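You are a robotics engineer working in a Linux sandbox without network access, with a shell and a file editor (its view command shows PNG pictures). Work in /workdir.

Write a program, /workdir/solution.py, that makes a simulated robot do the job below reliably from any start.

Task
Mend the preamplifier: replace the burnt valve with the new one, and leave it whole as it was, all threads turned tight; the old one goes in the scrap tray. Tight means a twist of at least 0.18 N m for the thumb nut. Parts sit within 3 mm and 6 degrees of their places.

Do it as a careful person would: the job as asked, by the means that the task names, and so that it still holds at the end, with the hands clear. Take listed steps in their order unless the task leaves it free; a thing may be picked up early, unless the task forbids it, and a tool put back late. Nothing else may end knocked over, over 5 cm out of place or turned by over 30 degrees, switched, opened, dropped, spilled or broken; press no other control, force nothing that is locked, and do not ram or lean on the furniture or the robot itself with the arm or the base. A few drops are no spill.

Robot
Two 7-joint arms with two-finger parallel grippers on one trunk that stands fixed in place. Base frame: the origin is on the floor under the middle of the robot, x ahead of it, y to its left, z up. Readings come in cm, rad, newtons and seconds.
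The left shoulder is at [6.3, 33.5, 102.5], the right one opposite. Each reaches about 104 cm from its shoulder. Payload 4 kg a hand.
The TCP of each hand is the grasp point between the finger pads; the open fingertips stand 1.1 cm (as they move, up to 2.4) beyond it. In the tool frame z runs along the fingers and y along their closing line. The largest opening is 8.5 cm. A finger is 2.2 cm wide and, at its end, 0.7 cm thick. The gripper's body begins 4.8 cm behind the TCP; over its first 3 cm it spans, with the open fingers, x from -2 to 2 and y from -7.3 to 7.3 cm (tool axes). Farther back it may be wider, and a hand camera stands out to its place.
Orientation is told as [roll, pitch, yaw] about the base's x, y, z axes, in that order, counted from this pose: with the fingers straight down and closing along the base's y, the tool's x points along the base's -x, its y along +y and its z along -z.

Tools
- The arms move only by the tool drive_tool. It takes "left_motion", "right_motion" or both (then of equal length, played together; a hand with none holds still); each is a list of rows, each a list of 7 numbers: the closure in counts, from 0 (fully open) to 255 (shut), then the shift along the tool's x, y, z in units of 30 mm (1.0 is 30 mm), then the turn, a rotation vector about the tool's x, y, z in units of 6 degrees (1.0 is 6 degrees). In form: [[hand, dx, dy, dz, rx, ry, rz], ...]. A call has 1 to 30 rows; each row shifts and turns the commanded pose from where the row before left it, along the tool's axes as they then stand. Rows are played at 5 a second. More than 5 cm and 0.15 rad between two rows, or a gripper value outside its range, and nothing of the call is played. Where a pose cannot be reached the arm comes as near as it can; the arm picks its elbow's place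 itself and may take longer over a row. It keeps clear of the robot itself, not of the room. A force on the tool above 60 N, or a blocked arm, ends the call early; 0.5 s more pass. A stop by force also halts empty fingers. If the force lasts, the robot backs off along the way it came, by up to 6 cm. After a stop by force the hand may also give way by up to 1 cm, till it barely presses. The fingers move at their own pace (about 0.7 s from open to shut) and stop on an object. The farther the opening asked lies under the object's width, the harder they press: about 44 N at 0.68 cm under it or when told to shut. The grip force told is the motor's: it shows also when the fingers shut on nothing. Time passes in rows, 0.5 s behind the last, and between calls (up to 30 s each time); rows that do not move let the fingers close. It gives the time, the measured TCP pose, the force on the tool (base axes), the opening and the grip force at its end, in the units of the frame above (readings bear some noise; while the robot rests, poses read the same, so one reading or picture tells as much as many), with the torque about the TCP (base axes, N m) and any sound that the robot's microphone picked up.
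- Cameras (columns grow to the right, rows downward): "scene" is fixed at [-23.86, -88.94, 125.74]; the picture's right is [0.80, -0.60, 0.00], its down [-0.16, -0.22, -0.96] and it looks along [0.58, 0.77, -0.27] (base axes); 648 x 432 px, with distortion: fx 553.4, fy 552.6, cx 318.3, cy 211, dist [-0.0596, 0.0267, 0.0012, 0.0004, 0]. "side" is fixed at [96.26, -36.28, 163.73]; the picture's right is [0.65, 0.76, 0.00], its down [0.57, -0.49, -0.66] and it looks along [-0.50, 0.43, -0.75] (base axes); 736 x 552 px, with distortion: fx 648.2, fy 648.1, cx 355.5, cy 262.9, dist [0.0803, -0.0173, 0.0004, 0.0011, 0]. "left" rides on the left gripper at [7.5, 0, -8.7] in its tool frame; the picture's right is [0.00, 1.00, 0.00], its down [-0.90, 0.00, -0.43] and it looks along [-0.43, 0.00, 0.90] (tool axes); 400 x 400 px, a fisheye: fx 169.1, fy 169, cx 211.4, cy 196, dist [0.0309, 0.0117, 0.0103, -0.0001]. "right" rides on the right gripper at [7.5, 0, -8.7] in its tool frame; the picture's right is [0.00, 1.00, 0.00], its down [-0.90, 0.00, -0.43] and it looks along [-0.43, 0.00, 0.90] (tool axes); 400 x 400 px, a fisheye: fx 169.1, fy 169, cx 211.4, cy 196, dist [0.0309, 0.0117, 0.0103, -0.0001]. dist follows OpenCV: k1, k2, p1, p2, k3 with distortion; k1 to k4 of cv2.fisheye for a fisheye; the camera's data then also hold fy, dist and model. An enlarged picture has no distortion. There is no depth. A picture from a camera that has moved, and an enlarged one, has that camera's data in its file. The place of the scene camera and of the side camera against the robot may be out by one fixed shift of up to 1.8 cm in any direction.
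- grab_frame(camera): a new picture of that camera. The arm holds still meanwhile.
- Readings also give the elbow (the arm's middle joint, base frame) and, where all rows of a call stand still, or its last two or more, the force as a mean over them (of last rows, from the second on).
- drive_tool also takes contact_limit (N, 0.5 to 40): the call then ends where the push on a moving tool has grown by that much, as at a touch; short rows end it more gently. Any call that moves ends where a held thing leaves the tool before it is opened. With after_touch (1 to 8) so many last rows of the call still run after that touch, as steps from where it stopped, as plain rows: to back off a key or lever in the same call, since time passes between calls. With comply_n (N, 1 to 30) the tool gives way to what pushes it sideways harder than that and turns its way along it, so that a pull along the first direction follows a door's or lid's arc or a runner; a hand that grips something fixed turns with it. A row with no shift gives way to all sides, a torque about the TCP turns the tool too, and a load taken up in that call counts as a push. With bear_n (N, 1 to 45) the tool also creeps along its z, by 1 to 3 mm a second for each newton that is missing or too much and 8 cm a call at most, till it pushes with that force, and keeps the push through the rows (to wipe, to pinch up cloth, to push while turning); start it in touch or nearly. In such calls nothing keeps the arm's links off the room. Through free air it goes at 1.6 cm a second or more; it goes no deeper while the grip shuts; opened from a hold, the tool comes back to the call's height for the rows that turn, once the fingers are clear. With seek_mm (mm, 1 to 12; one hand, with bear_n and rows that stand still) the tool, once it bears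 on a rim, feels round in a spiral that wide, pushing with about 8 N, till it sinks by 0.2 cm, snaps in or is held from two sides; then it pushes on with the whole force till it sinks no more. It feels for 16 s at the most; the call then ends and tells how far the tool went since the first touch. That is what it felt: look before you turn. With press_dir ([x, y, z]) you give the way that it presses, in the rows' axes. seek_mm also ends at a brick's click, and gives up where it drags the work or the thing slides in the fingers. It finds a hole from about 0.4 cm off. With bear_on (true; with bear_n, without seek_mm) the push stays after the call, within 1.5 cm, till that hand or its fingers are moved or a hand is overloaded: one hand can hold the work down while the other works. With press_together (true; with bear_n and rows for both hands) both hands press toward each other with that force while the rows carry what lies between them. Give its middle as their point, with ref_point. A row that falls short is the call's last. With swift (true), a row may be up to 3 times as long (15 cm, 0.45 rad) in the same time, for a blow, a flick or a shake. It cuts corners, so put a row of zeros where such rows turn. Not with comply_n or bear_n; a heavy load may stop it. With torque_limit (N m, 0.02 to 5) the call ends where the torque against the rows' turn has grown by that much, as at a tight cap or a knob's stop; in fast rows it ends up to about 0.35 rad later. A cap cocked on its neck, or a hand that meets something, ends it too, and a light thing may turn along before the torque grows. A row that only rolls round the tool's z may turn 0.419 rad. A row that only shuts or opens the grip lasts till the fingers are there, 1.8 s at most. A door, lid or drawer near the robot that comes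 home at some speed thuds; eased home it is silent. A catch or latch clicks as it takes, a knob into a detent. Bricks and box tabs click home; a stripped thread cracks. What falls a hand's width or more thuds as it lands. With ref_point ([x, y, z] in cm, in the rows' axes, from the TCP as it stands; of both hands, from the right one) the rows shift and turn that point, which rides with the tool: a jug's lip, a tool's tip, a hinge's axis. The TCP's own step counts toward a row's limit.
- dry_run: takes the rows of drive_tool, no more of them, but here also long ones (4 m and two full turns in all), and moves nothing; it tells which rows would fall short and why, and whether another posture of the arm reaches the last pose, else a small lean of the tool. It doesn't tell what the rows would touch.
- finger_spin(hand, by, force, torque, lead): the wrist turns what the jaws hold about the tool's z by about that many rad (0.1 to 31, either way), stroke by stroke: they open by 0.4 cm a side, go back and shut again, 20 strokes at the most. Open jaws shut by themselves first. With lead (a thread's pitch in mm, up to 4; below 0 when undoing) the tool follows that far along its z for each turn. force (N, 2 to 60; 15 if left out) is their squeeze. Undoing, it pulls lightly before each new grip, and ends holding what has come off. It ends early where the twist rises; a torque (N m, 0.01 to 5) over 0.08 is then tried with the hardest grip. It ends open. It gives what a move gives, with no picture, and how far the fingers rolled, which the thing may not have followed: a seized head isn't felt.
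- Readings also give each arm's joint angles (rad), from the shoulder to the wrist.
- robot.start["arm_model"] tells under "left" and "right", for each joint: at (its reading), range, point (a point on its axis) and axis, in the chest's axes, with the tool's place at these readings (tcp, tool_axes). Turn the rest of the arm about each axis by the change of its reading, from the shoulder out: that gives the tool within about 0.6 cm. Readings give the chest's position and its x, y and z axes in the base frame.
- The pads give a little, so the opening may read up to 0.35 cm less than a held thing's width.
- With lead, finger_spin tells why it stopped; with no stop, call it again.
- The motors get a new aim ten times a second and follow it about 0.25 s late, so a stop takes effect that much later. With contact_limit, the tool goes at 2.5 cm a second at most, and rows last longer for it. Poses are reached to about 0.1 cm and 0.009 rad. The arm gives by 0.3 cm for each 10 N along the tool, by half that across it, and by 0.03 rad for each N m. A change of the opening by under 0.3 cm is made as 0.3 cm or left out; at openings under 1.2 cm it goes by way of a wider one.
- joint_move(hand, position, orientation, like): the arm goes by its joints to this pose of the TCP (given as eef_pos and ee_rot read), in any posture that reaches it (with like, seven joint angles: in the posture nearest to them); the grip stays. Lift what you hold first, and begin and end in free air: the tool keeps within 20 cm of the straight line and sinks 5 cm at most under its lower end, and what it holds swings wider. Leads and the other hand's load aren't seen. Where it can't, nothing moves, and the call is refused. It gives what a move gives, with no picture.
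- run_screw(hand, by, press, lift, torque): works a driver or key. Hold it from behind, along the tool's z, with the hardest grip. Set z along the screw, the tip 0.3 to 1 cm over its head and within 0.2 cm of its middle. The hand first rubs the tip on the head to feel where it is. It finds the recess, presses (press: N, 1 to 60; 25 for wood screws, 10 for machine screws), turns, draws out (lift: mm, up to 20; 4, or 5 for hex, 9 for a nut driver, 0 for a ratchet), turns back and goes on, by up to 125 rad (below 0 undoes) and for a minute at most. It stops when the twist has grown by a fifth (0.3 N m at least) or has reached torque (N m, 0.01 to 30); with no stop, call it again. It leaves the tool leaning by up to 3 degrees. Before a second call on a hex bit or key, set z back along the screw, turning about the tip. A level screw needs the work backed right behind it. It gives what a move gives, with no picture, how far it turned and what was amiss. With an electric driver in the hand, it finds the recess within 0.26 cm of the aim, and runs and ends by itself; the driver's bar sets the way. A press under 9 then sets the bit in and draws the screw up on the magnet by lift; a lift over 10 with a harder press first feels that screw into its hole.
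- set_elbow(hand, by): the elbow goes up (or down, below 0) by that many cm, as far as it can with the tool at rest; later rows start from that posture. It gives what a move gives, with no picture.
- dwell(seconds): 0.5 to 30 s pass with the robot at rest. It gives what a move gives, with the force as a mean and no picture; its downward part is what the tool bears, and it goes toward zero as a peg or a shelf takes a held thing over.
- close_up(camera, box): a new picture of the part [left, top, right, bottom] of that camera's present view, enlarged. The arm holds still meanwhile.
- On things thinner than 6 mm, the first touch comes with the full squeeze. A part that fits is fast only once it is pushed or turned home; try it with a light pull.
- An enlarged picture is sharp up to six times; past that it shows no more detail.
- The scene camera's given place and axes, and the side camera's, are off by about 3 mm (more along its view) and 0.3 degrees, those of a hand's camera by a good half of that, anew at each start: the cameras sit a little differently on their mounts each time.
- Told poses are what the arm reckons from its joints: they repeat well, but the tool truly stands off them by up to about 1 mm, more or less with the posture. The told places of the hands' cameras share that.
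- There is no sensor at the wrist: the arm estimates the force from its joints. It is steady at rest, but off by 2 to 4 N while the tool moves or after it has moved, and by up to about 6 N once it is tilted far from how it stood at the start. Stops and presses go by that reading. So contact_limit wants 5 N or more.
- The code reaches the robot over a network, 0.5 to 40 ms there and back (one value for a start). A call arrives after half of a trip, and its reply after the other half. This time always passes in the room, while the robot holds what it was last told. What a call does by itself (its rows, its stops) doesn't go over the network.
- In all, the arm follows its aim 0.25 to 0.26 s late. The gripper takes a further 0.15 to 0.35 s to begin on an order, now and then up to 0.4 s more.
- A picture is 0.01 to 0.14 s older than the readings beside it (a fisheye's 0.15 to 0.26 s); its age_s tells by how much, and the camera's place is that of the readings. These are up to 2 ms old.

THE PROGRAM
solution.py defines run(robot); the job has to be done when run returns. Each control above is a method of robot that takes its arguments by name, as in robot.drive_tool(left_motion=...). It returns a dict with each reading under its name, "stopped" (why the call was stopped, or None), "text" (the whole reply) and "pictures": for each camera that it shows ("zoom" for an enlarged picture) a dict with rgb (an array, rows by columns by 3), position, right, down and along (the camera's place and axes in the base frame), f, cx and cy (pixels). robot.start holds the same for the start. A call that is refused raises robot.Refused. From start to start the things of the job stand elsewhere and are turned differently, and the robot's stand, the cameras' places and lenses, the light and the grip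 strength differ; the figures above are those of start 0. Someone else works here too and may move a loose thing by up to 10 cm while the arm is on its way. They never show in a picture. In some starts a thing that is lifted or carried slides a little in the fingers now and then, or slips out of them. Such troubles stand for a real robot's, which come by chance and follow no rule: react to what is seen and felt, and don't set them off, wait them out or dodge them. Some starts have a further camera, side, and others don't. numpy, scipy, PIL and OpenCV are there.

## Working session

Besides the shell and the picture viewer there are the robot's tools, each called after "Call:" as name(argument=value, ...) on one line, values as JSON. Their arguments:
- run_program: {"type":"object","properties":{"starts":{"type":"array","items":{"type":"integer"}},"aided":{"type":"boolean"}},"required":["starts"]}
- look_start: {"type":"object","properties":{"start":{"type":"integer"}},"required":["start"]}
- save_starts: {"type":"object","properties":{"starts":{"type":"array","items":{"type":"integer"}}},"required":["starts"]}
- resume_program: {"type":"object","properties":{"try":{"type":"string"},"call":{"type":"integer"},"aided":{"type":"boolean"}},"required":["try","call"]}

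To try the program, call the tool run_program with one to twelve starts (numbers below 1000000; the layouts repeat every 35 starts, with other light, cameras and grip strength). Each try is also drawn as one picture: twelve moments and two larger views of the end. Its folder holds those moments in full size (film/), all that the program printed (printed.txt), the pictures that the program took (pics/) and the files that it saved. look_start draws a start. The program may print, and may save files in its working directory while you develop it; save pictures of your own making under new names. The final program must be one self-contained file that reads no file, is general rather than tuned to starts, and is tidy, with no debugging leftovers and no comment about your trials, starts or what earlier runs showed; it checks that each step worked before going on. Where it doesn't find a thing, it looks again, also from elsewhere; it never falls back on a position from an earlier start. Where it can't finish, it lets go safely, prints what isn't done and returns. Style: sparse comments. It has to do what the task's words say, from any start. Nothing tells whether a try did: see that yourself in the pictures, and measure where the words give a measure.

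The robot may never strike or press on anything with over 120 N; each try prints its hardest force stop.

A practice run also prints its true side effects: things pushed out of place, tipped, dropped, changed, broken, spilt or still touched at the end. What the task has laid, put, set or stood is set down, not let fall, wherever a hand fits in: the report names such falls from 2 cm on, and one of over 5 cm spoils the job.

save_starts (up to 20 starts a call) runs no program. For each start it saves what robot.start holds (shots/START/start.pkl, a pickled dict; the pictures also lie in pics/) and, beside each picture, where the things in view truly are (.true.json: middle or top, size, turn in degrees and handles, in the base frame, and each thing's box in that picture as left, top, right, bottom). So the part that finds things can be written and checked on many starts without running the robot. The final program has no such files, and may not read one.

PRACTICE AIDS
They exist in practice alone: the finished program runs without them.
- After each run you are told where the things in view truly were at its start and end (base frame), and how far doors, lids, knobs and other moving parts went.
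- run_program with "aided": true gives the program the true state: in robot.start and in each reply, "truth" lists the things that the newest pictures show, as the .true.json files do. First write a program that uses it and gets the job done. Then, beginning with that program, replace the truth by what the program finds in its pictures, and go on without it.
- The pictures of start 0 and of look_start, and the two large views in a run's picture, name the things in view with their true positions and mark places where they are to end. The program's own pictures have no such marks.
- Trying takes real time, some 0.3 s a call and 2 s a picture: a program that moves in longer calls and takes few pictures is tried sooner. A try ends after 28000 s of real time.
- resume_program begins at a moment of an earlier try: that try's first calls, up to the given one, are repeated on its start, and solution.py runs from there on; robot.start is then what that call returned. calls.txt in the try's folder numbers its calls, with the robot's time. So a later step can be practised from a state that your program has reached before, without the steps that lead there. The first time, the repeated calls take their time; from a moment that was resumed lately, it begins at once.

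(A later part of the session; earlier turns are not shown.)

```bash
cd /workdir && wc -l src/*.py && cat build.sh && cat dev/ed.py && cat src/60_job.py | sed -n 1,520p
```

```text
   96 src/10_base.py
   86 src/20_view.py
  121 src/30_shapes.py
  111 src/35_fit.py
  180 src/40_arm.py
   26 src/45_board.py
  433 src/50_bench.py
  408 src/60_job.py
 1461 total
#!/bin/bash
# build.sh            -> dev build;  build.sh final -> clean build;  build.sh RUN CALL -> dev build that replays a log
cd /workdir
if [ "$1" = final ]; then cat src/*.py > solution.py
else cat src/*.py dev/hook.py > solution.py
  [ -n "$2" ] && sed -i "s#^_REPLAY = None#_REPLAY = ('/workdir/runs/$1/log.pkl', $2)#" solution.py
  [ -n "$LIMIT" ] && sed -i "s#^_LIMIT = 9e99#_LIMIT = $(( $(date +%s) + 60 * $LIMIT ))#" solution.py
  [ -n "$FAULTS" ] && sed -i "s#^_FAULTS = {}#_FAULTS = $FAULTS#" solution.py
fi
python -m py_compile solution.py && wc -l solution.py
def sub(path, a, b):
    s = open(path).read()
    assert s.count(a) == 1, (path, a, s.count(a))
    open(path, 'w').write(s.replace(a, b))
def between(path, a, b, new):
    s = open(path).read()
    assert s.count(a) == 1, (path, a, s.count(a))
    i = s.index(a); j = s.index(b, i) if b else len(s)
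    open(path, 'w').write(s[:i] + new + s[j:])
B, J, A, S, F, V, Z, D = ['/workdir/src/%s.py' % n for n in '50_bench 60_job 40_arm 30_shapes 35_fit 20_view 10_base 45_board'.split()]


class Job(Bench):
    def nut_grips(self, nut, T):
        """Grips on the head of a nut at T, however it lies, with the fingertips down to the ground."""
        axis, head = T[:3, 2], apply(T, (0, 0, -0.55))
        height = head[2] - apply(T, nut.corners)[:, 2].min()
        for angle, lean in itertools.product(HEADINGS, (0,) if nut.seated else (0, 0.4, -0.4, 0.7, -0.7, 0.87)):
            depth, aside = height, 0
            if lean:
                depth = 0.15 if abs(lean) > 0.5 else 0.6
                aside = max(1.1 * abs(np.sin(lean)) + depth * np.cos(lean) + 0.12 - height, 0) / np.sin(lean)
            tool = hand(0, lean) @ shift(aside, 0, depth - finger_length(2.5))
            frame = pose(head) @ yawed(angle + (yaw_of(self.amp) if abs(axis[2]) > 0.9 else np.arctan2(axis[1], axis[0])))
            if axis[2] > 0.9:
                yield frame @ shift(z=0.55), shift(z=-0.55) @ tool, 15 * abs(lean)
            elif axis[2] > -0.9:
                yield T, inv(T) @ frame @ tool, abs(lean) + 15 * (abs(np.sin(angle)) > 0.1)
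            else:
                for flip in (pitched(np.pi), pitched(np.pi) @ yawed(np.pi)):
                    yield frame @ flip @ shift(z=0.55), inv(flip @ shift(z=0.55)) @ tool, abs(lean)

    def can_be_raised(self, nut, T, obstacles):
        """Whether a hand can take a nut that lies at T, leaning the way that is needed to turn it further up."""
        return any(self.cost(arm, nut, start, grip, obstacles) < np.inf
                   for start, grip, extra in self.nut_grips(nut, T) for arm in self.arms
                   if arm.calibrated and extra < 2 and np.arccos(-grip[2, 2]) < 0.78 * np.arccos(T[2, 2]))

    def grips(self, part):
        """Ways to hold a part: its pose, the tool's pose in its frame, and a cost."""
        if part in self.nuts:
            yield from self.nut_grips(part, part.pose)
        elif part is self.bar:
            top = shift(0, 0.9, -0.4) @ rolled(-np.pi / 2) if part.lying else np.eye(4)
            rolls = (0, 0.1, -0.1, 0.3, -0.3) if part.lying else (0, 0.1, -0.1)
            for x, roll, lean, angle in itertools.product((0, 3, -3, 6.5, -6.5), rolls, LEANS, (0, np.pi)):
                rise = part.rise + 1.1 * abs(np.sin(lean)) - 2.3 * (1 - np.cos(lean))
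                grip = top @ rolled(roll) @ shift(x, 0, rise) @ hand(angle, lean)
                yield part.pose, grip, 15 * abs(lean) + 30 * abs(roll) + 2 * abs(x)
        elif part.lying:
            for angle, lean in itertools.product((0, np.pi), (0, 0.4, -0.4, 0.7, -0.7, 0.85, -0.85)):
                tool = pose(apply(part.pose, (0, 0, -2.6)) + 1.1 * UP) @ hand(yaw_of(part.pose) + angle, lean)
                yield part.pose, inv(part.pose) @ tool, abs(lean)
        elif part.round:
            for lean, angle in itertools.product(LEANS, HEADINGS):
                yield pose(part.pose[:3, 3]) @ yawed(yaw_of(self.amp) + angle), shift(z=part.rise) @ hand(0, lean), 15 * abs(lean)
        else:
            for lean, angle in itertools.product(LEANS, (0, np.pi)):
                yield part.pose, shift(z=part.rise) @ hand(angle, lean), 15 * abs(lean)

    def cost(self, arm, part, T, grip, obstacles):
        tool = T @ grip
        strain = arm.strain(tool)
        if strain == np.inf:
            return strain
        points = apply(lifted(tool, 0.3 * part.thin * (1 + part.cramped)), hand_points(part.opening))
        hand_height, part_height = ((p[:, 2] - self.floor(p)).min() for p in (points, apply(T, part.corners)))
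        room = self.clearance(points, obstacles)
        if room < 0.1 or hand_height < min(part_height, 0):
            return np.inf
        return strain + arm.strain(self.raised(tool, part, grip)) + 3 * max(1.2 - room, 0)

    def best_place(self, arm, part, start, grip, places):
        obstacles = self.obstacles(part)
        best = np.inf, None
        for T, cost in sorted(places(start), key=lambda place: place[1]):
            if cost < best[0]:
                best = min(best, (cost + self.cost(arm, part, T, grip, obstacles), T), key=lambda option: option[0])
        return best

    def best_grip(self, part, places, obstacles):
        options, best = [], (np.inf,)
        for start, grip, extra in self.grips(part):
            extra += 12 * sum(all(np.less(gap(start @ grip, T), (2, 0.45))) for T in part.failed_grips)
            options += [(extra + (arm is not self.arm) + self.cost(arm, part, start, grip, obstacles), arm, start, grip)
                        for arm in self.arms if arm.calibrated]
        for cost, arm, start, grip in sorted(options, key=lambda option: option[0]):
            if cost < best[0]:
                cost += self.best_place(arm, part, start, inv(part.clamped(inv(grip))), places)[0]
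                best = min(best, (cost, arm, start, grip), key=lambda option: option[0])
        return best[1:]

    def plan(self, part, places):
        """The arm and the grip that serve best both where the part is and where it is to go.

        If there is no room, the fingers open less, and at last they may feel their way in behind the board."""
        for part.cramped, behind in ((False, 0), (True, 0), (True, 3), (True, 7), (True, 20)):
            if best := self.best_grip(part, places, self.obstacles(part, behind)):
                return best
        self.missing = part
        raise Trouble(f'no hand can get at the {part.name}')

    def parking(self, part):
        """Free places on the mat. A thin part that cannot be righted at one go is laid down there part of the way."""
        obstacles, found = self.obstacles(part), []
        tilts = part.tilts if part.thin and part.lying else (0,)
        for rank, spot in enumerate(part.spots):
            T = self.board @ shift(*spot)
            if self.clearance(plane(T, *(np.linspace(-s / 2, s / 2, 15) for s in part.size[:2])), obstacles) > 0.5:
                for angle, tilt in itertools.product(HEADINGS if part.round else (0,), tilts):
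                    place = part.resting(T[:3, 3], yaw_of(T) + angle, tilt)
                    dead_end = part.round and tilt > 0 and not self.can_be_raised(part, place, obstacles)
                    found.append((place, 2 * rank + 30 * tilt * part.round + 20 * dead_end))
        return lambda start: found

    def homing(self, part):
        def places(start):
            home = self.amp @ part.home
            if part in self.nuts:
                return [(home @ yawed(angle), 0) for angle in HEADINGS]
            if part.round:
                return [(pose(home[:3, 3]) @ yawed(yaw_of(start) + angle), 6 * (angle > 0)) for angle in HEADINGS]
            return [(home, 0)]
        return places

    def scrapping(self, start):
        """Poses of a valve that lies on the tray's floor, or leans far over with its pins on it."""
        floor = self.tray.pose @ shift(z=-2.6)
        return [(floor @ yawed(angle) @ shift(x, 0, z) @ pitched(-lean) @ shift(z=7.8),
                 20 * max(0.87 - lean, 0) + 2 * abs(np.sin(angle)))
                for x, z, lean in ((3.9, 1.5, np.pi / 2), (3.3, 0.6, 0.87), (3.3, 0.55, 0.75), (3.3, 0.45, 0.6), (3.3, 0.35, 0.45))
                for angle in np.add.outer((0, np.pi), (0, 0.3, -0.3, 0.6, -0.6)).flat]

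    def reach_for(self, part, places, lift=0.0):
        """Put open fingers round a part, looking at it on the way and feeling for the ground beside a thin one."""
        for _ in range(5):
            arm, part.pose, grip = self.plan(part, places)
            if self.locate(arm, part, grip):
                T = lifted(part.pose @ grip, lift)
                arm.go(at_height(T, arm.pose))
                part.failed_grips += [T] * (not part.seated)
                if part.thin and not part.seated:
                    arm.ease(lifted(T, 0.7))
                    if arm.feel(lifted(T, -0.5)):
                        T = lifted(at_height(T, arm.pose), 0.3)
                    arm.go(T)
                else:
                    arm.ease(T)
                arm.settle(T)
                return arm
        raise Trouble(f'the {part.name} is not where it was')

    @staticmethod
    def grasp(arm, part):
        arm.jaws(0)
        if not (1.0 if part.round and part.lying else part.girth - 0.45) < arm.width < part.girth + 0.3:
            raise Trouble(f'the fingers missed the {part.name}')
        part.in_hand = part.clamped(inv(arm.pose) @ part.pose)
        arm.load, part.seated, part.failed_grips = part, False, []

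    def take(self, part, places):
        if not (self.arm and self.arm.load):
            self.grasp(self.reach_for(part, places), part)
            self.arm.go(lifted(self.arm.pose, 3.0), step=0.4)
        self.rise()

    def bring(self, part, places):
        """Carry the load over the best of its places, and give that place."""
        arm = self.arm
        cost, goal = self.best_place(arm, part, arm.pose @ part.in_hand, inv(part.in_hand), places)
        if cost == np.inf:
            raise Trouble(f'there is no place for the {part.name}')
        self.travel(arm, self.raised(goal @ inv(part.in_hand)))
        self.sight_load()
        return goal

    def height_over(self, goal):
        return (self.arm.pose @ self.arm.load.in_hand - goal)[2, 3]

    def hover(self, goal, height):
        """Hold the load exactly that high over its goal."""
        arm = self.arm
        self.travel(arm, lifted(goal @ inv(arm.load.in_hand), height))
        self.sight_load()
        T = lifted(goal @ inv(arm.load.in_hand), height)
        arm.go(T)
        arm.settle(T)

    def touch_down(self, goal, leeway):
        """Lower the load till it bears; tells whether it came within `leeway` of its goal."""
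        for _ in range(2):
            self.arm.feel(lifted(self.arm.pose, -0.7 - self.height_over(goal)))
            if self.height_over(goal) < leeway:
                return True
        return False

    def let_go(self):
        arm, part = self.arm, self.arm.load
        part.pose, arm.load = arm.pose @ part.in_hand, None
        arm.jaws(part.opening)

    def set_down(self, part, places):
        goal, turned_over = self.bring(part, places), part.lying
        self.hover(goal, 1.5)
        if not self.touch_down(goal, 0.5):
            part.spots = part.spots[1:] + part.spots[:1]
            raise Trouble(f'something lies under the {part.name}')
        self.let_go()
        part.pose = goal
        if part is self.bar and part.lying:
            self.arm.jaws(6.5)
        self.rise()
        if turned_over or self.sight(part) is None:
            self.hunt(part)

    def insert(self, part, goal, entry, leeway):
        """Lower the load into its place from `entry` above it, and feel for the hole if it meets a rim."""
        for _ in range(2):
            self.hover(goal, entry)
            if self.touch_down(goal, leeway):
                return
            self.arm.press(8, seek_mm=4)
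            if self.touch_down(goal, leeway):
                return
            self.arm.go(lifted(self.arm.pose, entry - self.height_over(goal)))
        raise Trouble(f'the {part.name} does not go into its place')

    def look_past_load(self, goal, aside):
        """Look at the amplifier with the load held beside its place."""
        self.camera_over(self.arm, goal @ inv(self.arm.load.in_hand), goal[:3, 3] + aside)
        self.sight_amplifier()

    def sits_well(self, part):
        part.seated, part.pose = True, self.amp @ part.home
        arm, part.pose, grip = self.plan(part, self.homing(part))
        found = self.locate(arm, part, grip)
        x, y, z = (part.pose - self.amp @ part.home)[:3, 3]
        return found and max(np.hypot(x, y), z) < 0.35

    def undone(self, nut):
        """How far a nut has come up its thread."""
        return nut.pose[2, 3] - self.amp[2, 3] - NUT_TOP

    def spin(self, nut, way, **options):
        """One bout of strokes on a nut that is on its stud; gives why it stopped."""
        if way > 0:
            arm = self.reach_for(nut, self.homing(nut), 0.4)
        else:
            arm = self.reach_for(nut, self.parking(nut), max(0.4 - self.undone(nut), 0))
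        if not nut.seated:
            raise Trouble(f'the {nut.name} is off its stud')
        reply = arm.call('finger_spin', hand=arm.side, by=31 * way, lead=way * 10 * PITCH, **options)
        height, turns = self.undone(nut), reply.get('fingers rolled', 0) / (2 * np.pi)
        nut.pose = lifted(nut.pose, np.clip(height - PITCH * turns, 0, THREAD) - height)
        return reply['stopped'] or ''

    def unscrew(self, nut):
        """Undo a nut till a light pull takes it off. Once it is loose, a rising twist hints at the thread's end."""
        stopped = ''
        for _ in range(10):
            loose = self.undone(nut) > 0.05 and not stopped
            stopped = self.spin(nut, -1, force=25, **({'torque': 0.07} if loose else {}))
            if stopped or self.undone(nut) > THREAD - 0.1:
                on_stud, nut.pose = nut.pose, lifted(nut.pose, 0.45 * ('come off' in stopped))
                self.grasp(self.arm, nut)
                if not self.arm.feel(lifted(self.arm.pose, 1.2), 0.1, 8.0):
                    return
                self.arm.load, nut.seated, nut.pose = None, True, on_stud
            self.arm.jaws(nut.opening)
        raise Trouble(f'the {nut.name} does not come off')

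    def put_aside(self, part):
        if part in self.nuts and part.seated:
            self.unscrew(part)
        for _ in range(6):
            self.take(part, self.parking(part))
            self.set_down(part, self.parking(part))
            if not part.lying:
                return
        raise Trouble(f'the {part.name} does not stand upright')

    def scrap_valve(self):
        valve = self.burnt
        if valve.seated or self.arm.load or not self.tray_is_filled():
            self.take(valve, self.scrapping)
            arm = self.arm
            self.sight_tray(arm.pose)
            goal, tray = self.bring(valve, self.scrapping), self.tray.pose
            self.hover(goal, 3.5)
            if self.sight(self.tray, need=0.35) is None or gap(tray, self.tray.pose)[0] > 0.6:
                raise Trouble('the tray is not where it was')
            if not self.touch_down(goal, 0.8):
                raise Trouble('the burnt valve does not reach the floor of the tray')
            self.let_go()
            arm.go(arm.pose @ shift(z=-4), step=1.0)
            valve.pose = self.tray.pose @ shift(3.9, 0, -1.1) @ pitched(np.pi / 2)
            if not self.tray_is_filled():
                raise Trouble('the burnt valve is not in the tray')

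    def plug_valve(self):
        valve, places = self.new, self.homing(self.new)
        self.take(valve, places)
        arm = self.arm
        goal = self.bring(valve, places)
        self.look_past_load(goal, 1.5 * goal[:3, 0])
        socket = self.sight_target(socket_outline, self.amp @ valve.home @ shift(z=SOCKET_TOP - VALVE_TOP))
        goal = pose(socket[:3, 3] + UP * (VALVE_TOP - SOCKET_TOP), goal[:3, :3])
        self.insert(valve, goal, 2.0, 0.75)
        if 'snap' not in str(arm.press(28).get('heard')) and not arm.feel(lifted(arm.pose, 1.5), limit=8.0):
            raise Trouble('the new valve is not fast in its socket')
        self.let_go()
        if not self.sits_well(valve):
            raise Trouble('the new valve does not sit in its socket')

    def refit(self, part):
        if part.lying:
            self.put_aside(part)
        places = self.homing(part)
        self.take(part, places)
        self.look_past_load(self.amp @ part.home, -9 * self.amp[:3, 1])
        left, right = (self.sight_target(stud_outline, self.stud(nut))[:3, 3] for nut in self.nuts)
        self.place_amplifier(shift(*(left + right)[:2] / 2, self.amp[2, 3]) @ yawed(np.arctan2(*(right - left)[1::-1])))
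        self.insert(part, self.bring(part, places), STUD_TOP - part.home[2, 3] + 1.4, 0.4)
        self.let_go()
        if not self.sits_well(part):
            raise Trouble(f'the {part.name} does not sit in its place')

    def start_nut(self, nut):
        if nut.lying:
            self.put_aside(nut)
        places = self.homing(nut)
        self.take(nut, places)
        goal = self.bring(nut, places)
        self.look_past_load(goal, 1.5 * goal[:3, 0])
        stud = self.sight_target(stud_outline, self.stud(nut))
        goal = pose(stud[:3, 3] + UP * (NUT_TOP + THREAD - STUD_TOP), goal[:3, :3])
        self.insert(nut, goal, 1.6, 0.4)
        self.let_go()
        nut.seated, nut.pose = True, goal

    def fasten(self, nut):
        """Screw a nut down till two bouts in a row end at the torque, and it is seen to sit on the cage."""
        if not nut.seated:
            self.start_nut(nut)
        stops = 0
        for _ in range(9):
            stopped = self.spin(nut, 1, force=20, torque=TIGHT)
            stops = stops + 1 if 'twist' in stopped or 'too hard' in stopped else 0
            self.arm.jaws(nut.opening)
            if stops >= 2 and self.sits_well(nut):
                return
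        self.unscrew(nut)
        raise Trouble(f'the {nut.name} does not screw down')

    def recover(self):
        """Take stock after a trouble: open empty fingers, rise, and find a load that fell."""
        arm = self.arm
        if not arm:
            return
        arm.call('dwell', seconds=1.0)
        if arm.lost_load:
            part = self.missing = arm.load
            self.let_go()
            spot, home = self.grounded(part.pose[:3, 3], self.obstacles(part)), self.amp @ part.home
            part.seated = np.hypot(*(spot - home[:3, 3])[:2]) < 1.5
            part.pose = home if part.seated else part.resting(spot, yaw_of(part.pose))
        elif not arm.load:
            arm.jaws(min(max(arm.width + 1, 4.6), FULL_OPENING))
        self.rise()
        if self.missing and not (self.missing is self.burnt and self.tray_is_filled()):
            self.hunt(self.missing)
        self.missing = None

    def persist(self, step, *arguments):
        for attempt in range(8):
            try:
                if attempt:
                    self.recover()
                step(*arguments)
                return True
            except Trouble as trouble:
                print(f'Trouble: {trouble}.')
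        return False

    def stand_down(self):
        """Put down what is still held, on the mat, and take the hands away."""
        self.missing = None
        if self.arm and self.arm.load:
            arm, part = self.arm, self.arm.load
            start = arm.pose @ part.in_hand
            spot = self.board @ shift(*(part.spots[0] if part.spots else (17.5, 6.4)), part.size[2])
            self.travel(arm, self.raised(pose(spot[:3, 3], start[:3, :3]) @ inv(part.in_hand)))
            self.touch_down(spot, 0.5)
            self.let_go()
        self.retire()

    def steps(self):
        yield 'find the amplifier', self.survey
        for part in (*self.nuts, self.cage, self.bar):
            yield f'take off the {part.name}', self.put_aside, part
        yield 'find the burnt valve', self.find_burnt_valve
        yield 'put the burnt valve in the tray', self.scrap_valve
        yield 'plug in the new valve', self.plug_valve
        for part in (self.bar, self.cage):
            yield f'put back the {part.name}', self.refit, part
        for nut in self.nuts:
            yield f'screw on the {nut.name}', self.fasten, nut


def run(robot):
    job = Job(robot)
    steps = list(job.steps())
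    while steps and job.persist(*steps[0][1:]):
        print(f'Done: {steps.pop(0)[0]}.')
    if steps:
        print('Not done:', '; '.join(step[0] for step in steps))
    if not job.persist(job.stand_down):
        print('Not done: take the hands away.')
```

```bash
cd /workdir && cat src/50_bench.py
```

```text
class Part:
    """A loose part. `rise` is the TCP's height over its top in the grip, `home` its place in the amplifier,
    `spots` are places for it on the mat, and `tilts` the angles at which it can come to rest."""
    tipped = staticmethod(pitched)

    def __init__(self, name, outline, size, rise=0.0, home=None, spots=(), tilts=(0,)):
        self.name, self.outline, self.size, self.rise = name, outline, size, rise
        self.home, self.spots, self.tilts = home, spots, tilts
        self.round, self.thin = size[0] == size[1], size[2] < 2
        self.corners = block((-size[0] / 2, size[0] / 2), (-size[1] / 2, size[1] / 2), (-size[2], 0))
        self.seated, self.pose, self.in_hand = home is not None, None, None
        self.cramped, self.failed_grips = False, []

    @property
    def lying(self):
        return self.pose[2, 2] < 0.9

    @property
    def girth(self):
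        return self.size[1]

    @property
    def opening(self):
        return min(self.girth + (0.9 if self.cramped else 1.8 if self.girth < 5 else 3), FULL_OPENING)

    def resting(self, point, heading, tilt=0.0):
        T = yawed(heading) @ self.tipped(tilt)
        corners = apply(T, self.corners)
        return pose(point - (*corners.mean(0)[:2], corners[:, 2].min())) @ T

    def clamped(self, in_hand):
        """How the part sits in the hand once the pads have squared and centred it."""
        if not self.round:
            face = in_hand[:3, abs(in_hand[1, :3]).argmax()]
            in_hand = pose(R=turn(np.cross(face, (0, np.sign(face[1]), 0)))) @ in_hand
        return shift(y=-apply(in_hand, (0, 0, -self.size[2] / 2))[1]) @ in_hand

    def sightings(self, view, T, reach, spin, count=4):
        """Where a picture shows the part near T and at T's height: poses, shares and lines of sight."""
        frame = level(T)
        outline, span = moved(self.outline, inv(frame) @ T), np.array([reach, reach, 0, 0, 0, spin])
        for found, share in matches(view, outline, frame, span, span + (0, 0, 0.4, 0, 0, 0), count):
            ray = (found[:3, 3] - view.eye) / (found[2, 3] - view.eye[2])
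            yield shift(*ray * (T - found)[2, 3]) @ found @ inv(frame) @ T, share, ray


class Nut(Part):
    def __init__(self, side, x, spots):
        super().__init__(f'{side} nut', nut_outline, (2.6, 2.6, 1.6), 0.7, shift(x, 0, NUT_TOP), spots,
                         (0, 0.75, np.pi / 2, np.pi))
        self.corners = np.vstack([block((-r, r), (-r, r), [z]) for r, z in ((1.25, 0), (1.25, -1.1), (0.68, -1.6))])


class Bar(Part):
    """The clamp bar counts as lying when it stands on its long edge. Let go at one of its tilts, it falls flat."""
    tipped = staticmethod(rolled)

    def __init__(self):
        super().__init__('clamp bar', bar_outline, (19, 3.4, 0.8), 1.35, shift(z=BAR_TOP),
                         ((-24, 5.8), (-24, 7.6), (-24, 9.2), (-24, -5)), (np.pi / 2 - 0.4, np.pi / 2 + 0.4))

    @property
    def lying(self):
        return self.pose[2, 1] > abs(self.pose[2, 2])

    @property
    def girth(self):
        return self.size[2 if self.lying else 1]

    def fits(self, views, guesses):
        """The bar's poses in several pictures, with their shares, from guesses at its axis; the best first.

        Lying flat or on edge is likelier than any other roll."""
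        def best(axis, rolls, shifts, loose):
            slack = np.array([2, 1, 1, loose, 0.1, 0.1])
            return max((refine(views, bar_outline, axis @ rolled(roll) @ shift(x, 0, 0.4), slack, 6.0, np.zeros(6))
                        for roll in np.radians(rolls) for x in shifts), key=lambda fit: fit[1])

        found = []
        rough = [best(axis, (0, 45, 90, 135), shifts, 0.3) for axis, shifts in guesses]
        for T, _ in sorted(rough, key=lambda fit: -fit[1])[:5]:
            x, y, z = T[:3, 0]
            axis = pose(apply(T, -0.4 * UP)) @ yawed(np.arctan2(y, x)) @ pitched(-np.arcsin(z))
            for rolls, loose, doubt in (((0, 90), 0.01, 0), (range(20, 180, 20), 0.15, 0.02)):
                T, share = best(axis, rolls, [0], loose)
                found.append((self.likeliest(T), share - doubt))
        return sorted(found, key=lambda fit: -fit[1])

    def likeliest(self, T):
        """Of the four poses that look like T, the one that faces up and runs the way the bar did."""
        alike = [T @ shift(z=-0.4) @ flip @ shift(z=0.4) for flip in (np.eye(4), rolled(np.pi), pitched(np.pi), yawed(np.pi))]
        return max(alike, key=lambda T: T[2, 1] + T[2, 2] + T[:3, 0] @ self.pose[:3, 0])


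class Bench:
    """What stands where, and the looking that keeps this up to date."""

    def __init__(self, robot):
        readings = dict(robot.start)
        self.arms = [Arm(robot, readings, side) for side in ('left', 'right')]
        self.arm = self.amp = self.board = self.burnt = self.missing = None
        left, right = ((-19.5, 1.2), (-28.5, 1.2)), ((17, -4.5), (25, 7.5), (31, 7.5))
        self.nuts = [Nut('left', -STUD_X, left + right), Nut('right', STUD_X, right + left)]
        self.cage = Part('cage', cage_outline, (21, 5.6, 8.95), -0.35, shift(z=CAGE_TOP), ((-24, -4.8), (-24, 7)))
        self.bar = Bar()
        *self.valves, self.new = [Part('valve', valve_outline, (2.8, 2.8, 7.8), -1.6, home, tilts=(0, np.pi / 2))
                                  for home in [shift(x, 0, VALVE_TOP) for x in SOCKET_X] + [None]]
        self.new.name = 'new valve'
        self.tray = Part('tray', tray_outline, (11.5, 8.5, 3.0))
        self.parts = [*self.nuts, self.cage, self.bar, *self.valves, self.new, self.tray]

    def place_amplifier(self, T):
        self.amp = T
        for part in self.parts:
            if part.seated:
                part.pose = T @ part.home

    def stud(self, nut):
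        return self.amp @ shift(nut.home[0, 3], 0, STUD_TOP)

    def amplifier_outline(self):
        boxes = [((-10.3, 5, 4), (-2.2, 9.4, 9.2)), ((1.6, 5.5, 4), (4.4, 8.3, 9)), ((6.1, 5.5, 4), (8.9, 8.3, 9)),
                 ((-8.8, -1.5, 4), (8.8, 1.5, VALVE_TOP))]
        pieces = [moved(nut_outline, nut.home) if nut.seated else moved(stud_outline, inv(self.amp) @ self.stud(nut))
                  for nut in self.nuts]
        for cover in [part for part in (self.cage, self.bar) if part.seated][:1]:
            pieces.append(moved(cover.outline, cover.home))
            boxes.append(apply(cover.home, cover.corners)[[0, -1]] + ((-0.2,), (0.2,)))
        return joined(behind(chassis_outline, boxes), *pieces)

    def obstacles(self, but, behind=0):
        """Upright boxes, each as the pose of its top and its half sizes; beside the board, room is left for others."""
        boxes = [(self.amp @ shift(x, y, z), half) for x, y, z, *half in (
            (0, 2.5, DECK_TOP, 12, 7.5), (5.25, -5.6, 3, 3.2, 0.7), (-6.25, 7.2, 9.3, 4.1, 2.2), (5.25, 6.9, 9, 3.7, 1.5),
            (-STUD_X, 0, STUD_TOP, 0.6, 0.6), (STUD_X, 0, STUD_TOP, 0.6, 0.6))]
        boxes += [(self.board @ shift(x, y, z), half) for x, y, z, *half in (
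            (17.5, 6.4, 1.4, 2, 2), (0, 33.5 + behind, 7, 80, 20), (-59, 12, 30, 20, 20))]
        boxes += [(self.tray.pose @ shift(s * x, s * y), half)
                  for x, y, *half in ((5.6, 0, 0.15, 4.25), (0, 4.1, 5.75, 0.15)) for s in (-1, 1)]
        for part in self.parts:
            if part not in (but, self.tray):
                corners = apply(inv(level(part.pose)) @ part.pose, part.corners)
                low, high = corners.min(0), corners.max(0)
                boxes.append((level(part.pose) @ shift(*(low + high)[:2] / 2, high[2]), (high - low)[:2] / 2))
        return np.array([inv(T) for T, _ in boxes]), np.array([(*half, 0) for _, half in boxes])

    @staticmethod
    def beyond(points, obstacles):
        """How far each point lies outside each box, along the box's axes."""
        frames, halves = obstacles
        local = points.reshape(-1, 3) @ frames[:, :3, :3].transpose(0, 2, 1) + frames[:, None, :3, 3]
        local[..., :2] = abs(local[..., :2])
        return local - halves[:, None]

    def clearance(self, points, obstacles):
        return self.beyond(points, obstacles).max(2).min()

    def floor(self, points):
        """Height of the board, or of the table beside it, under the points."""
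        outside = abs(apply(inv(self.board @ shift(y=BOARD_Y)), points)[..., :2]) > (34, 10)
        return self.amp[2, 3] - 0.9 * outside.any(-1)

    def grounded(self, points, obstacles):
        """The points, moved up or down onto whatever is there."""
        beyond = self.beyond(points * (1, 1, 0), obstacles)
        tops = np.where(beyond[..., :2].max(2) < 0, -beyond[..., 2], self.floor(points).ravel()).max(0)
        return points * (1, 1, 0) + tops.reshape(*points.shape[:-1], 1) * UP

    def raised(self, T, part=None, grip=None):
        """T, lifted till the hand and its load pass over everything on the board."""
        points = hand_points(3.0)
        part = part or (self.arm and self.arm.load)
        if part:
            points = np.vstack([points, apply(part.in_hand if grip is None else inv(grip), part.corners)])
        return lifted(T, max(0, self.amp[2, 3] + NUT_TOP + 1.6 - apply(T, points)[:, 2].min()))

    def rise(self):
        self.arm.go(self.raised(self.arm.pose))

    def overhead(self, T):
        return self.arm.within_reach(lifted(T, self.amp[2, 3] + 37 - T[2, 3]))

    @staticmethod
    def rest_pose(arm):
        place = arm.shoulder + (44, 6 * np.sign(arm.shoulder[1]), 13)
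        return pose(place) @ hand(-np.sign(arm.shoulder[1]))

    def retire(self):
        if self.arm:
            self.rise()
            self.arm.go(self.overhead(self.arm.pose))
            self.arm.swing(self.rest_pose(self.arm))
            self.arm = None

    def travel(self, arm, T):
        """Take a hand to T by way of the free air over the board."""
        if arm is not self.arm:
            self.retire()
            self.arm = arm
            arm.go(self.overhead(T))
        if np.hypot(*(T - arm.pose)[:2, 3]) > 1.5 or gap(T, arm.pose)[1] > 0.12:
            self.rise()
            arm.go(self.raised(T))
        (arm.go if self.raised(T)[2, 3] < T[2, 3] + 0.5 else arm.ease)(T)

    def nearest_arm(self, point):
        return min(self.arms, key=lambda arm: (not arm.calibrated, np.linalg.norm(point - arm.shoulder)))

    @staticmethod
    def viewpoint(arm, point, height, turned=0.0, lean=0.0):
        return arm.within_reach(pose(point + UP * height) @ hand(arm.outward(point) + turned, lean))

    def camera_over(self, arm, T, point):
        """Take a hand, turned like T, to where its camera is over a point, but not past the board's left end."""
        T = self.raised(T)
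        T = shift(*(point - (T @ arm.mount)[:3, 3])[:2]) @ T
        T = shift(*self.amp[:3, 0] * max(0, -30 - (inv(self.amp) @ T)[0, 3])) @ T
        self.travel(arm, arm.within_reach(T, 72))

    def find_amplifier(self):
        """Find the board in whole pictures, then the amplifier from near by."""
        views = [arm.look() for arm in self.arms] + [self.arms[0].look('scene')]
        for arm in self.arms:
            arm.swing(self.rest_pose(arm))
        self.arm = None
        for guess in board_guesses(views):
            self.place_amplifier(guess)
            arm = self.nearest_arm(guess[:3, 3])
            self.travel(arm, self.viewpoint(arm, guess[:3, 3], 29, np.sign(-arm.shoulder[1])))
            if self.fit_amplifier((3, 3, 2, 0, 0, 0.1)):
                return
        raise Trouble('the amplifier was not found')

    def fit_amplifier(self, span):
        outline = self.amplifier_outline()
        T, share = matches(self.arm.close_up(outline, self.amp, span[0]), outline, self.amp, span)[0]
        if share > 0.55:
            self.place_amplifier(T)
        return share > 0.55

    def sight_amplifier(self):
        if not (self.fit_amplifier((1, 1, 0.01, 0, 0, 0.03)) or self.fit_amplifier((11, 11, 0.01, 0, 0, 0.5))):
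            raise Trouble('the amplifier is not in sight')

    def calibrate(self, arm):
        """Work out how the hand's camera sits on its mount, from the nuts as seen from several sides."""
        seen = []
        for turned, lean, height in ((-2.1, 0, 22), (-0.7, 0.35, 22), (0, 0, 27), (0.7, -0.35, 22), (2.1, 0, 22)):
            self.travel(arm, self.viewpoint(arm, self.amp[:3, 3], height, turned, lean))
            for k, nut in enumerate(self.nuts):
                view = arm.close_up(nut_outline, nut.pose)
                T, share, _ = next(nut.sightings(view, nut.pose, 0.9, 0))
                if share > 0.5:
                    seen.append((view.picture, k, view.project(T[:3, 3])))

        def misses(x):
            places = x[6:].reshape(2, 3)
            angles = [(View(picture, x[:6]).project(places[k]) - pixel) / picture['f'] for picture, k, pixel in seen]
            way = places[1] - places[0]
            return np.r_[np.ravel(angles) / 0.0015, x[:3] / 0.15, x[3:6] / 0.0025,
                         (np.linalg.norm(way) - 2 * STUD_X) / 0.02, way[2] / 0.02]

        guess = np.concatenate([np.zeros(6)] + [nut.pose[:3, 3] for nut in self.nuts])
        fit = least_squares(misses, guess, loss='soft_l1', x_scale='jac')
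        left, right = fit.x[6:].reshape(2, 3)
        if len(seen) < 6 or np.median(abs(fit.fun)) > 1.5:
            raise Trouble('the nuts were not seen well')
        arm.error, arm.calibrated = fit.x[:6], True
        self.place_amplifier(pose((left + right) / 2 - NUT_TOP * UP) @ yawed(np.arctan2(*(right - left)[1::-1])))

    def survey(self):
        if not (self.arm and self.fit_amplifier((3, 3, 2, 0, 0, 0.1))):
            self.find_amplifier()
        middle = self.amp[:3, 3]
        for arm in sorted(self.arms, key=lambda arm: arm is not self.arm):
            if not arm.calibrated and np.hypot(*(middle - arm.shoulder)[:2]) < 84:
                self.calibrate(arm)
        self.board = self.amp
        self.new.pose, self.tray.pose = self.board @ shift(17.5, 6.4, 7.9), self.board @ shift(27.2, -1.6, 3.0)

    def sight(self, part, reach=1.0, need=0.55):
        """Look for a part near its last place; gives the line of sight if it is there."""
        view = self.arm.close_up(part.outline, part.pose, reach + 0.3)
        spin = 0 if part.round and abs(part.pose[2, 2]) > 0.9 else reach / (2 if part.thin and part.round else 10)
        T, share, ray = next(part.sightings(view, part.pose, reach, spin))
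        if share > need:
            part.pose = T
            return ray
        return None

    def locate(self, arm, part, grip):
        """Look at a part from straight above and on the hand's way to it; tells whether it is near its last place."""
        before, sights = part.pose, []
        tool = before @ grip
        self.camera_over(arm, tool if tool[2, 2] < -0.9 else self.viewpoint(arm, before[:3, 3], 5), before[:3, 3])
        arm.jaws(part.opening)
        while (ray := self.sight(part)) is not None:
            if gap(before, part.pose)[0] > 0.9:
                return False
            sights.append((part.pose[:3, 3], ray))
            if len(sights) == 2:
                (first, steep), (second, slant) = sights
                climb = (first - second) @ (slant - steep) / (np.sum((slant - steep) ** 2) + 0.01)
                part.pose = shift(*climb * slant[:2], climb * (abs(climb) > 0.2)) @ part.pose
                return abs(climb) < 0.7
            self.travel(arm, lifted(part.pose @ grip, max(3.4 - part.rise, 2.5)))
        self.hunt(part)
        return False

    def spots_near(self, nut, middle):
        """Places round a point where something of a nut's size stands out, the likeliest first."""
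        x = apply(inv(self.board), middle)[0]
        points = plane(self.board, x + np.arange(-20, 20, 0.25), np.arange(-16, 16, 0.25))
        points = self.grounded(points, self.obstacles(nut))
        rgb, visible = self.arm.look().colours(points + UP)
        score = spottiness(rgb, 9) * visible / (1 + (np.linalg.norm((points - middle)[..., :2], axis=2) / 10) ** 2)
        for other in {*self.nuts, self.new} - {nut}:
            score *= np.linalg.norm((points - other.pose[:3, 3])[..., :2], axis=2) > 2
        peaks = (score == maximum_filter(score, 15)) & (score > 0.05)
        return points[peaks][np.argsort(-score[peaks])]

    def nut_sightings(self, nut, middle):
        """Poses of a nut near a point, from close looks at whatever stands out there."""
        for spot in self.spots_near(nut, middle)[:3]:
            self.camera_over(self.arm, self.viewpoint(self.arm, spot, 5), spot)
            view, found = self.arm.close_up(nut_outline, nut.resting(spot, 0), 2.0), []
            for tilt in nut.tilts:
                T, share, _ = next(nut.sightings(view, nut.resting(spot, 0, tilt), 2.0, np.pi * (0 < tilt < np.pi), 8))
                found.append((share * np.sqrt(len(nut_outline(apply(inv(T), view.eye)))), share, T))
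            _, share, T = max(found, key=lambda sighting: sighting[0])
            if share > 0.72:
                yield T

    def bar_sightings(self, bar, middle):
        """Poses of the bar near a point, however it lies, from pictures taken on three sides of that point."""
        arm, views = self.arm, []
        for angle in yaw_of(arm.pose) + np.radians((0, 120, 240)):
            self.camera_over(arm, self.viewpoint(arm, middle * (1, 1, 0), self.amp[2, 3] + 25), middle + 11 * yawed(angle)[:3, 0])
            views.append(arm.look())
        xs = apply(inv(self.board), middle)[0] + np.arange(-20, 20, 0.6)
        points = np.vstack([plane(self.board, xs, np.arange(-14, 26, 0.6), z) for z in np.arange(-0.6, 16, 0.6)])
        guesses = [(axis, (-3, -1.5, 0, 1.5, 3)) for axis in orange_lines(views, points, bar.size[0])]
        for view, tilt in itertools.product(views, (0, np.pi / 2)):
            T = bar.resting(middle * (1, 1, 0) + self.amp[2, 3] * UP, yaw_of(self.board), tilt)
            guesses += [(level(T @ shift(z=-0.4)), [0]) for T, _, _ in bar.sightings(view, T, 13, np.pi / 2, 6)]
        T, share = bar.fits(views, guesses)[0]
        if share > 0.6:
            aside = 6 * T[2, 1] * np.sign(T[:2, 2] @ (arm.shoulder - T[:3, 3])[:2])
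            self.camera_over(arm, self.viewpoint(arm, T[:3, 3], 12), T[:3, 3] + aside * T[:3, 2])
            T, share, _ = next(bar.sightings(arm.close_up(bar_outline, T), T, 1.0, 0.1))
            if share > 0.78:
                yield T

    def wide_sightings(self, part, middle):
        """Poses at which a part's outline fits round a point, the best first."""
        view = self.arm.close_up(part.outline, shift(*middle[:2], self.amp[2, 3] + part.size[2]), 13)
        tops, found = [0.0], []
        if np.hypot(*(middle - self.amp[:3, 3])[:2]) < 18 and part is not self.tray:
            tops += [DECK_TOP, VALVE_TOP]
        for top, tilt in itertools.product(tops, part.tilts):
            T = part.resting(middle * (1, 1, 0) + UP * (self.amp[2, 3] + top), yaw_of(part.pose), tilt)
            for spin in (np.pi * (tilt > 0),) if part.round else (0.2, np.pi / 2):
                found += part.sightings(view, T, 13, spin, 8)
        return [T for T, share, _ in sorted(found, key=lambda sighting: -sighting[1])[:8] if share > 0.5]

    def hunt(self, part):
        """Search for a part round its last place, from several sides, and then all along the board."""
        last, obstacles = part.pose, self.obstacles(part)
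        if part.seated:
            self.camera_over(self.arm, self.viewpoint(self.arm, self.amp[:3, 3], 20), self.amp[:3, 3])
            self.sight_amplifier()
            if self.sight(part) is not None:
                return
        sightings = {Nut: self.nut_sightings, Bar: self.bar_sightings, Part: self.wide_sightings}[type(part)]
        spots = [last[:3, 3]] * 2 + [apply(self.board, (x, -2, 0)) for x in (-28, -14, 0, 14, 28, 44)]
        for spot, turned in zip(spots, itertools.cycle((-1.0, 1.0))):
            arm = self.arm if self.arm.load else self.nearest_arm(spot)
            self.camera_over(arm, self.viewpoint(arm, spot * (1, 1, 0), self.amp[2, 3] + 20, turned), spot)
            for T in sightings(part, spot):
                part.pose = T
                taken = part.round and self.clearance(apply(T, part.corners.mean(0)), obstacles) < 0
                if not taken and self.sight(part, need=0.65) is not None:
                    part.seated = False
                    return
            part.pose = last
        raise Trouble(f'the {part.name} was not found')

    def sight_load(self):
        """Measure how the load sits in the fingers, which may have let it slide."""
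        arm, part = self.arm, self.arm.load
        outline = moved(part.outline, part.in_hand)
        view = arm.close_up(outline, arm.pose, 0.8, of_load=True)
        T, share = matches(view, outline, arm.pose, (1, 0.15, 1, 0, 0.2, 0), (0.08, 0.12, 0.4, 0.004, 0.08, 0.004))[0]
        if share > 0.45:
            part.in_hand = inv(arm.pose) @ T @ part.in_hand

    def sight_target(self, outline, T):
        """The exact place of a stud or a socket."""
        view = self.arm.close_up(outline, T, 0.5)
        found, share = matches(view, outline, T, (0.2, 0.2, 0, 0, 0, 0), (0.15, 0.15, 0.01, 0, 0, 0))[0]
        return found if share > 0.5 else T

    def find_burnt_valve(self):
        """The burnt valve's top is milky; a sound one's is a mirror and full of contrast."""
        arm = self.nearest_arm(self.amp[:3, 3])
        for turned in (1.0, -1.0, 0.0):
            self.travel(arm, self.viewpoint(arm, self.amp[:3, 3], 21, turned * np.sign(-arm.shoulder[1])))
            self.sight_amplifier()
            view = arm.close_up(lambda eye: rectangle(12, 3, VALVE_TOP), self.amp)
            contrasts = []
            for valve in self.valves:
                disc = plane(valve.pose, *[np.linspace(-0.7, 0.7, 25)] * 2, -1.2)
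                low, high = np.percentile(view.colours(disc)[0].sum(-1) + 10, (15, 85))
                contrasts.append(np.log(high / low))
            first, second, _ = np.argsort(contrasts)
            if contrasts[first] < 0.65 * contrasts[second]:
                self.burnt = self.valves[first]
                self.burnt.name, self.burnt.outline, self.new.home = 'burnt valve', burnt_outline, self.burnt.home
                return
        raise Trouble('no valve looks burnt')

    def sight_tray(self, T):
        self.camera_over(self.arm, T, self.tray.pose[:3, 3])
        if self.sight(self.tray, 2.0) is None:
            self.hunt(self.tray)

    def tray_is_filled(self):
        self.sight_tray(self.viewpoint(self.arm, self.tray.pose[:3, 3], 15))
        view = self.arm.close_up(tray_outline, self.tray.pose)
        rgb, visible = view.colours(plane(self.tray.pose, np.linspace(-4.5, 4.5, 40), np.linspace(-3, 3, 30), -1.5))
        return redness(rgb)[visible].mean() < 0.85
```

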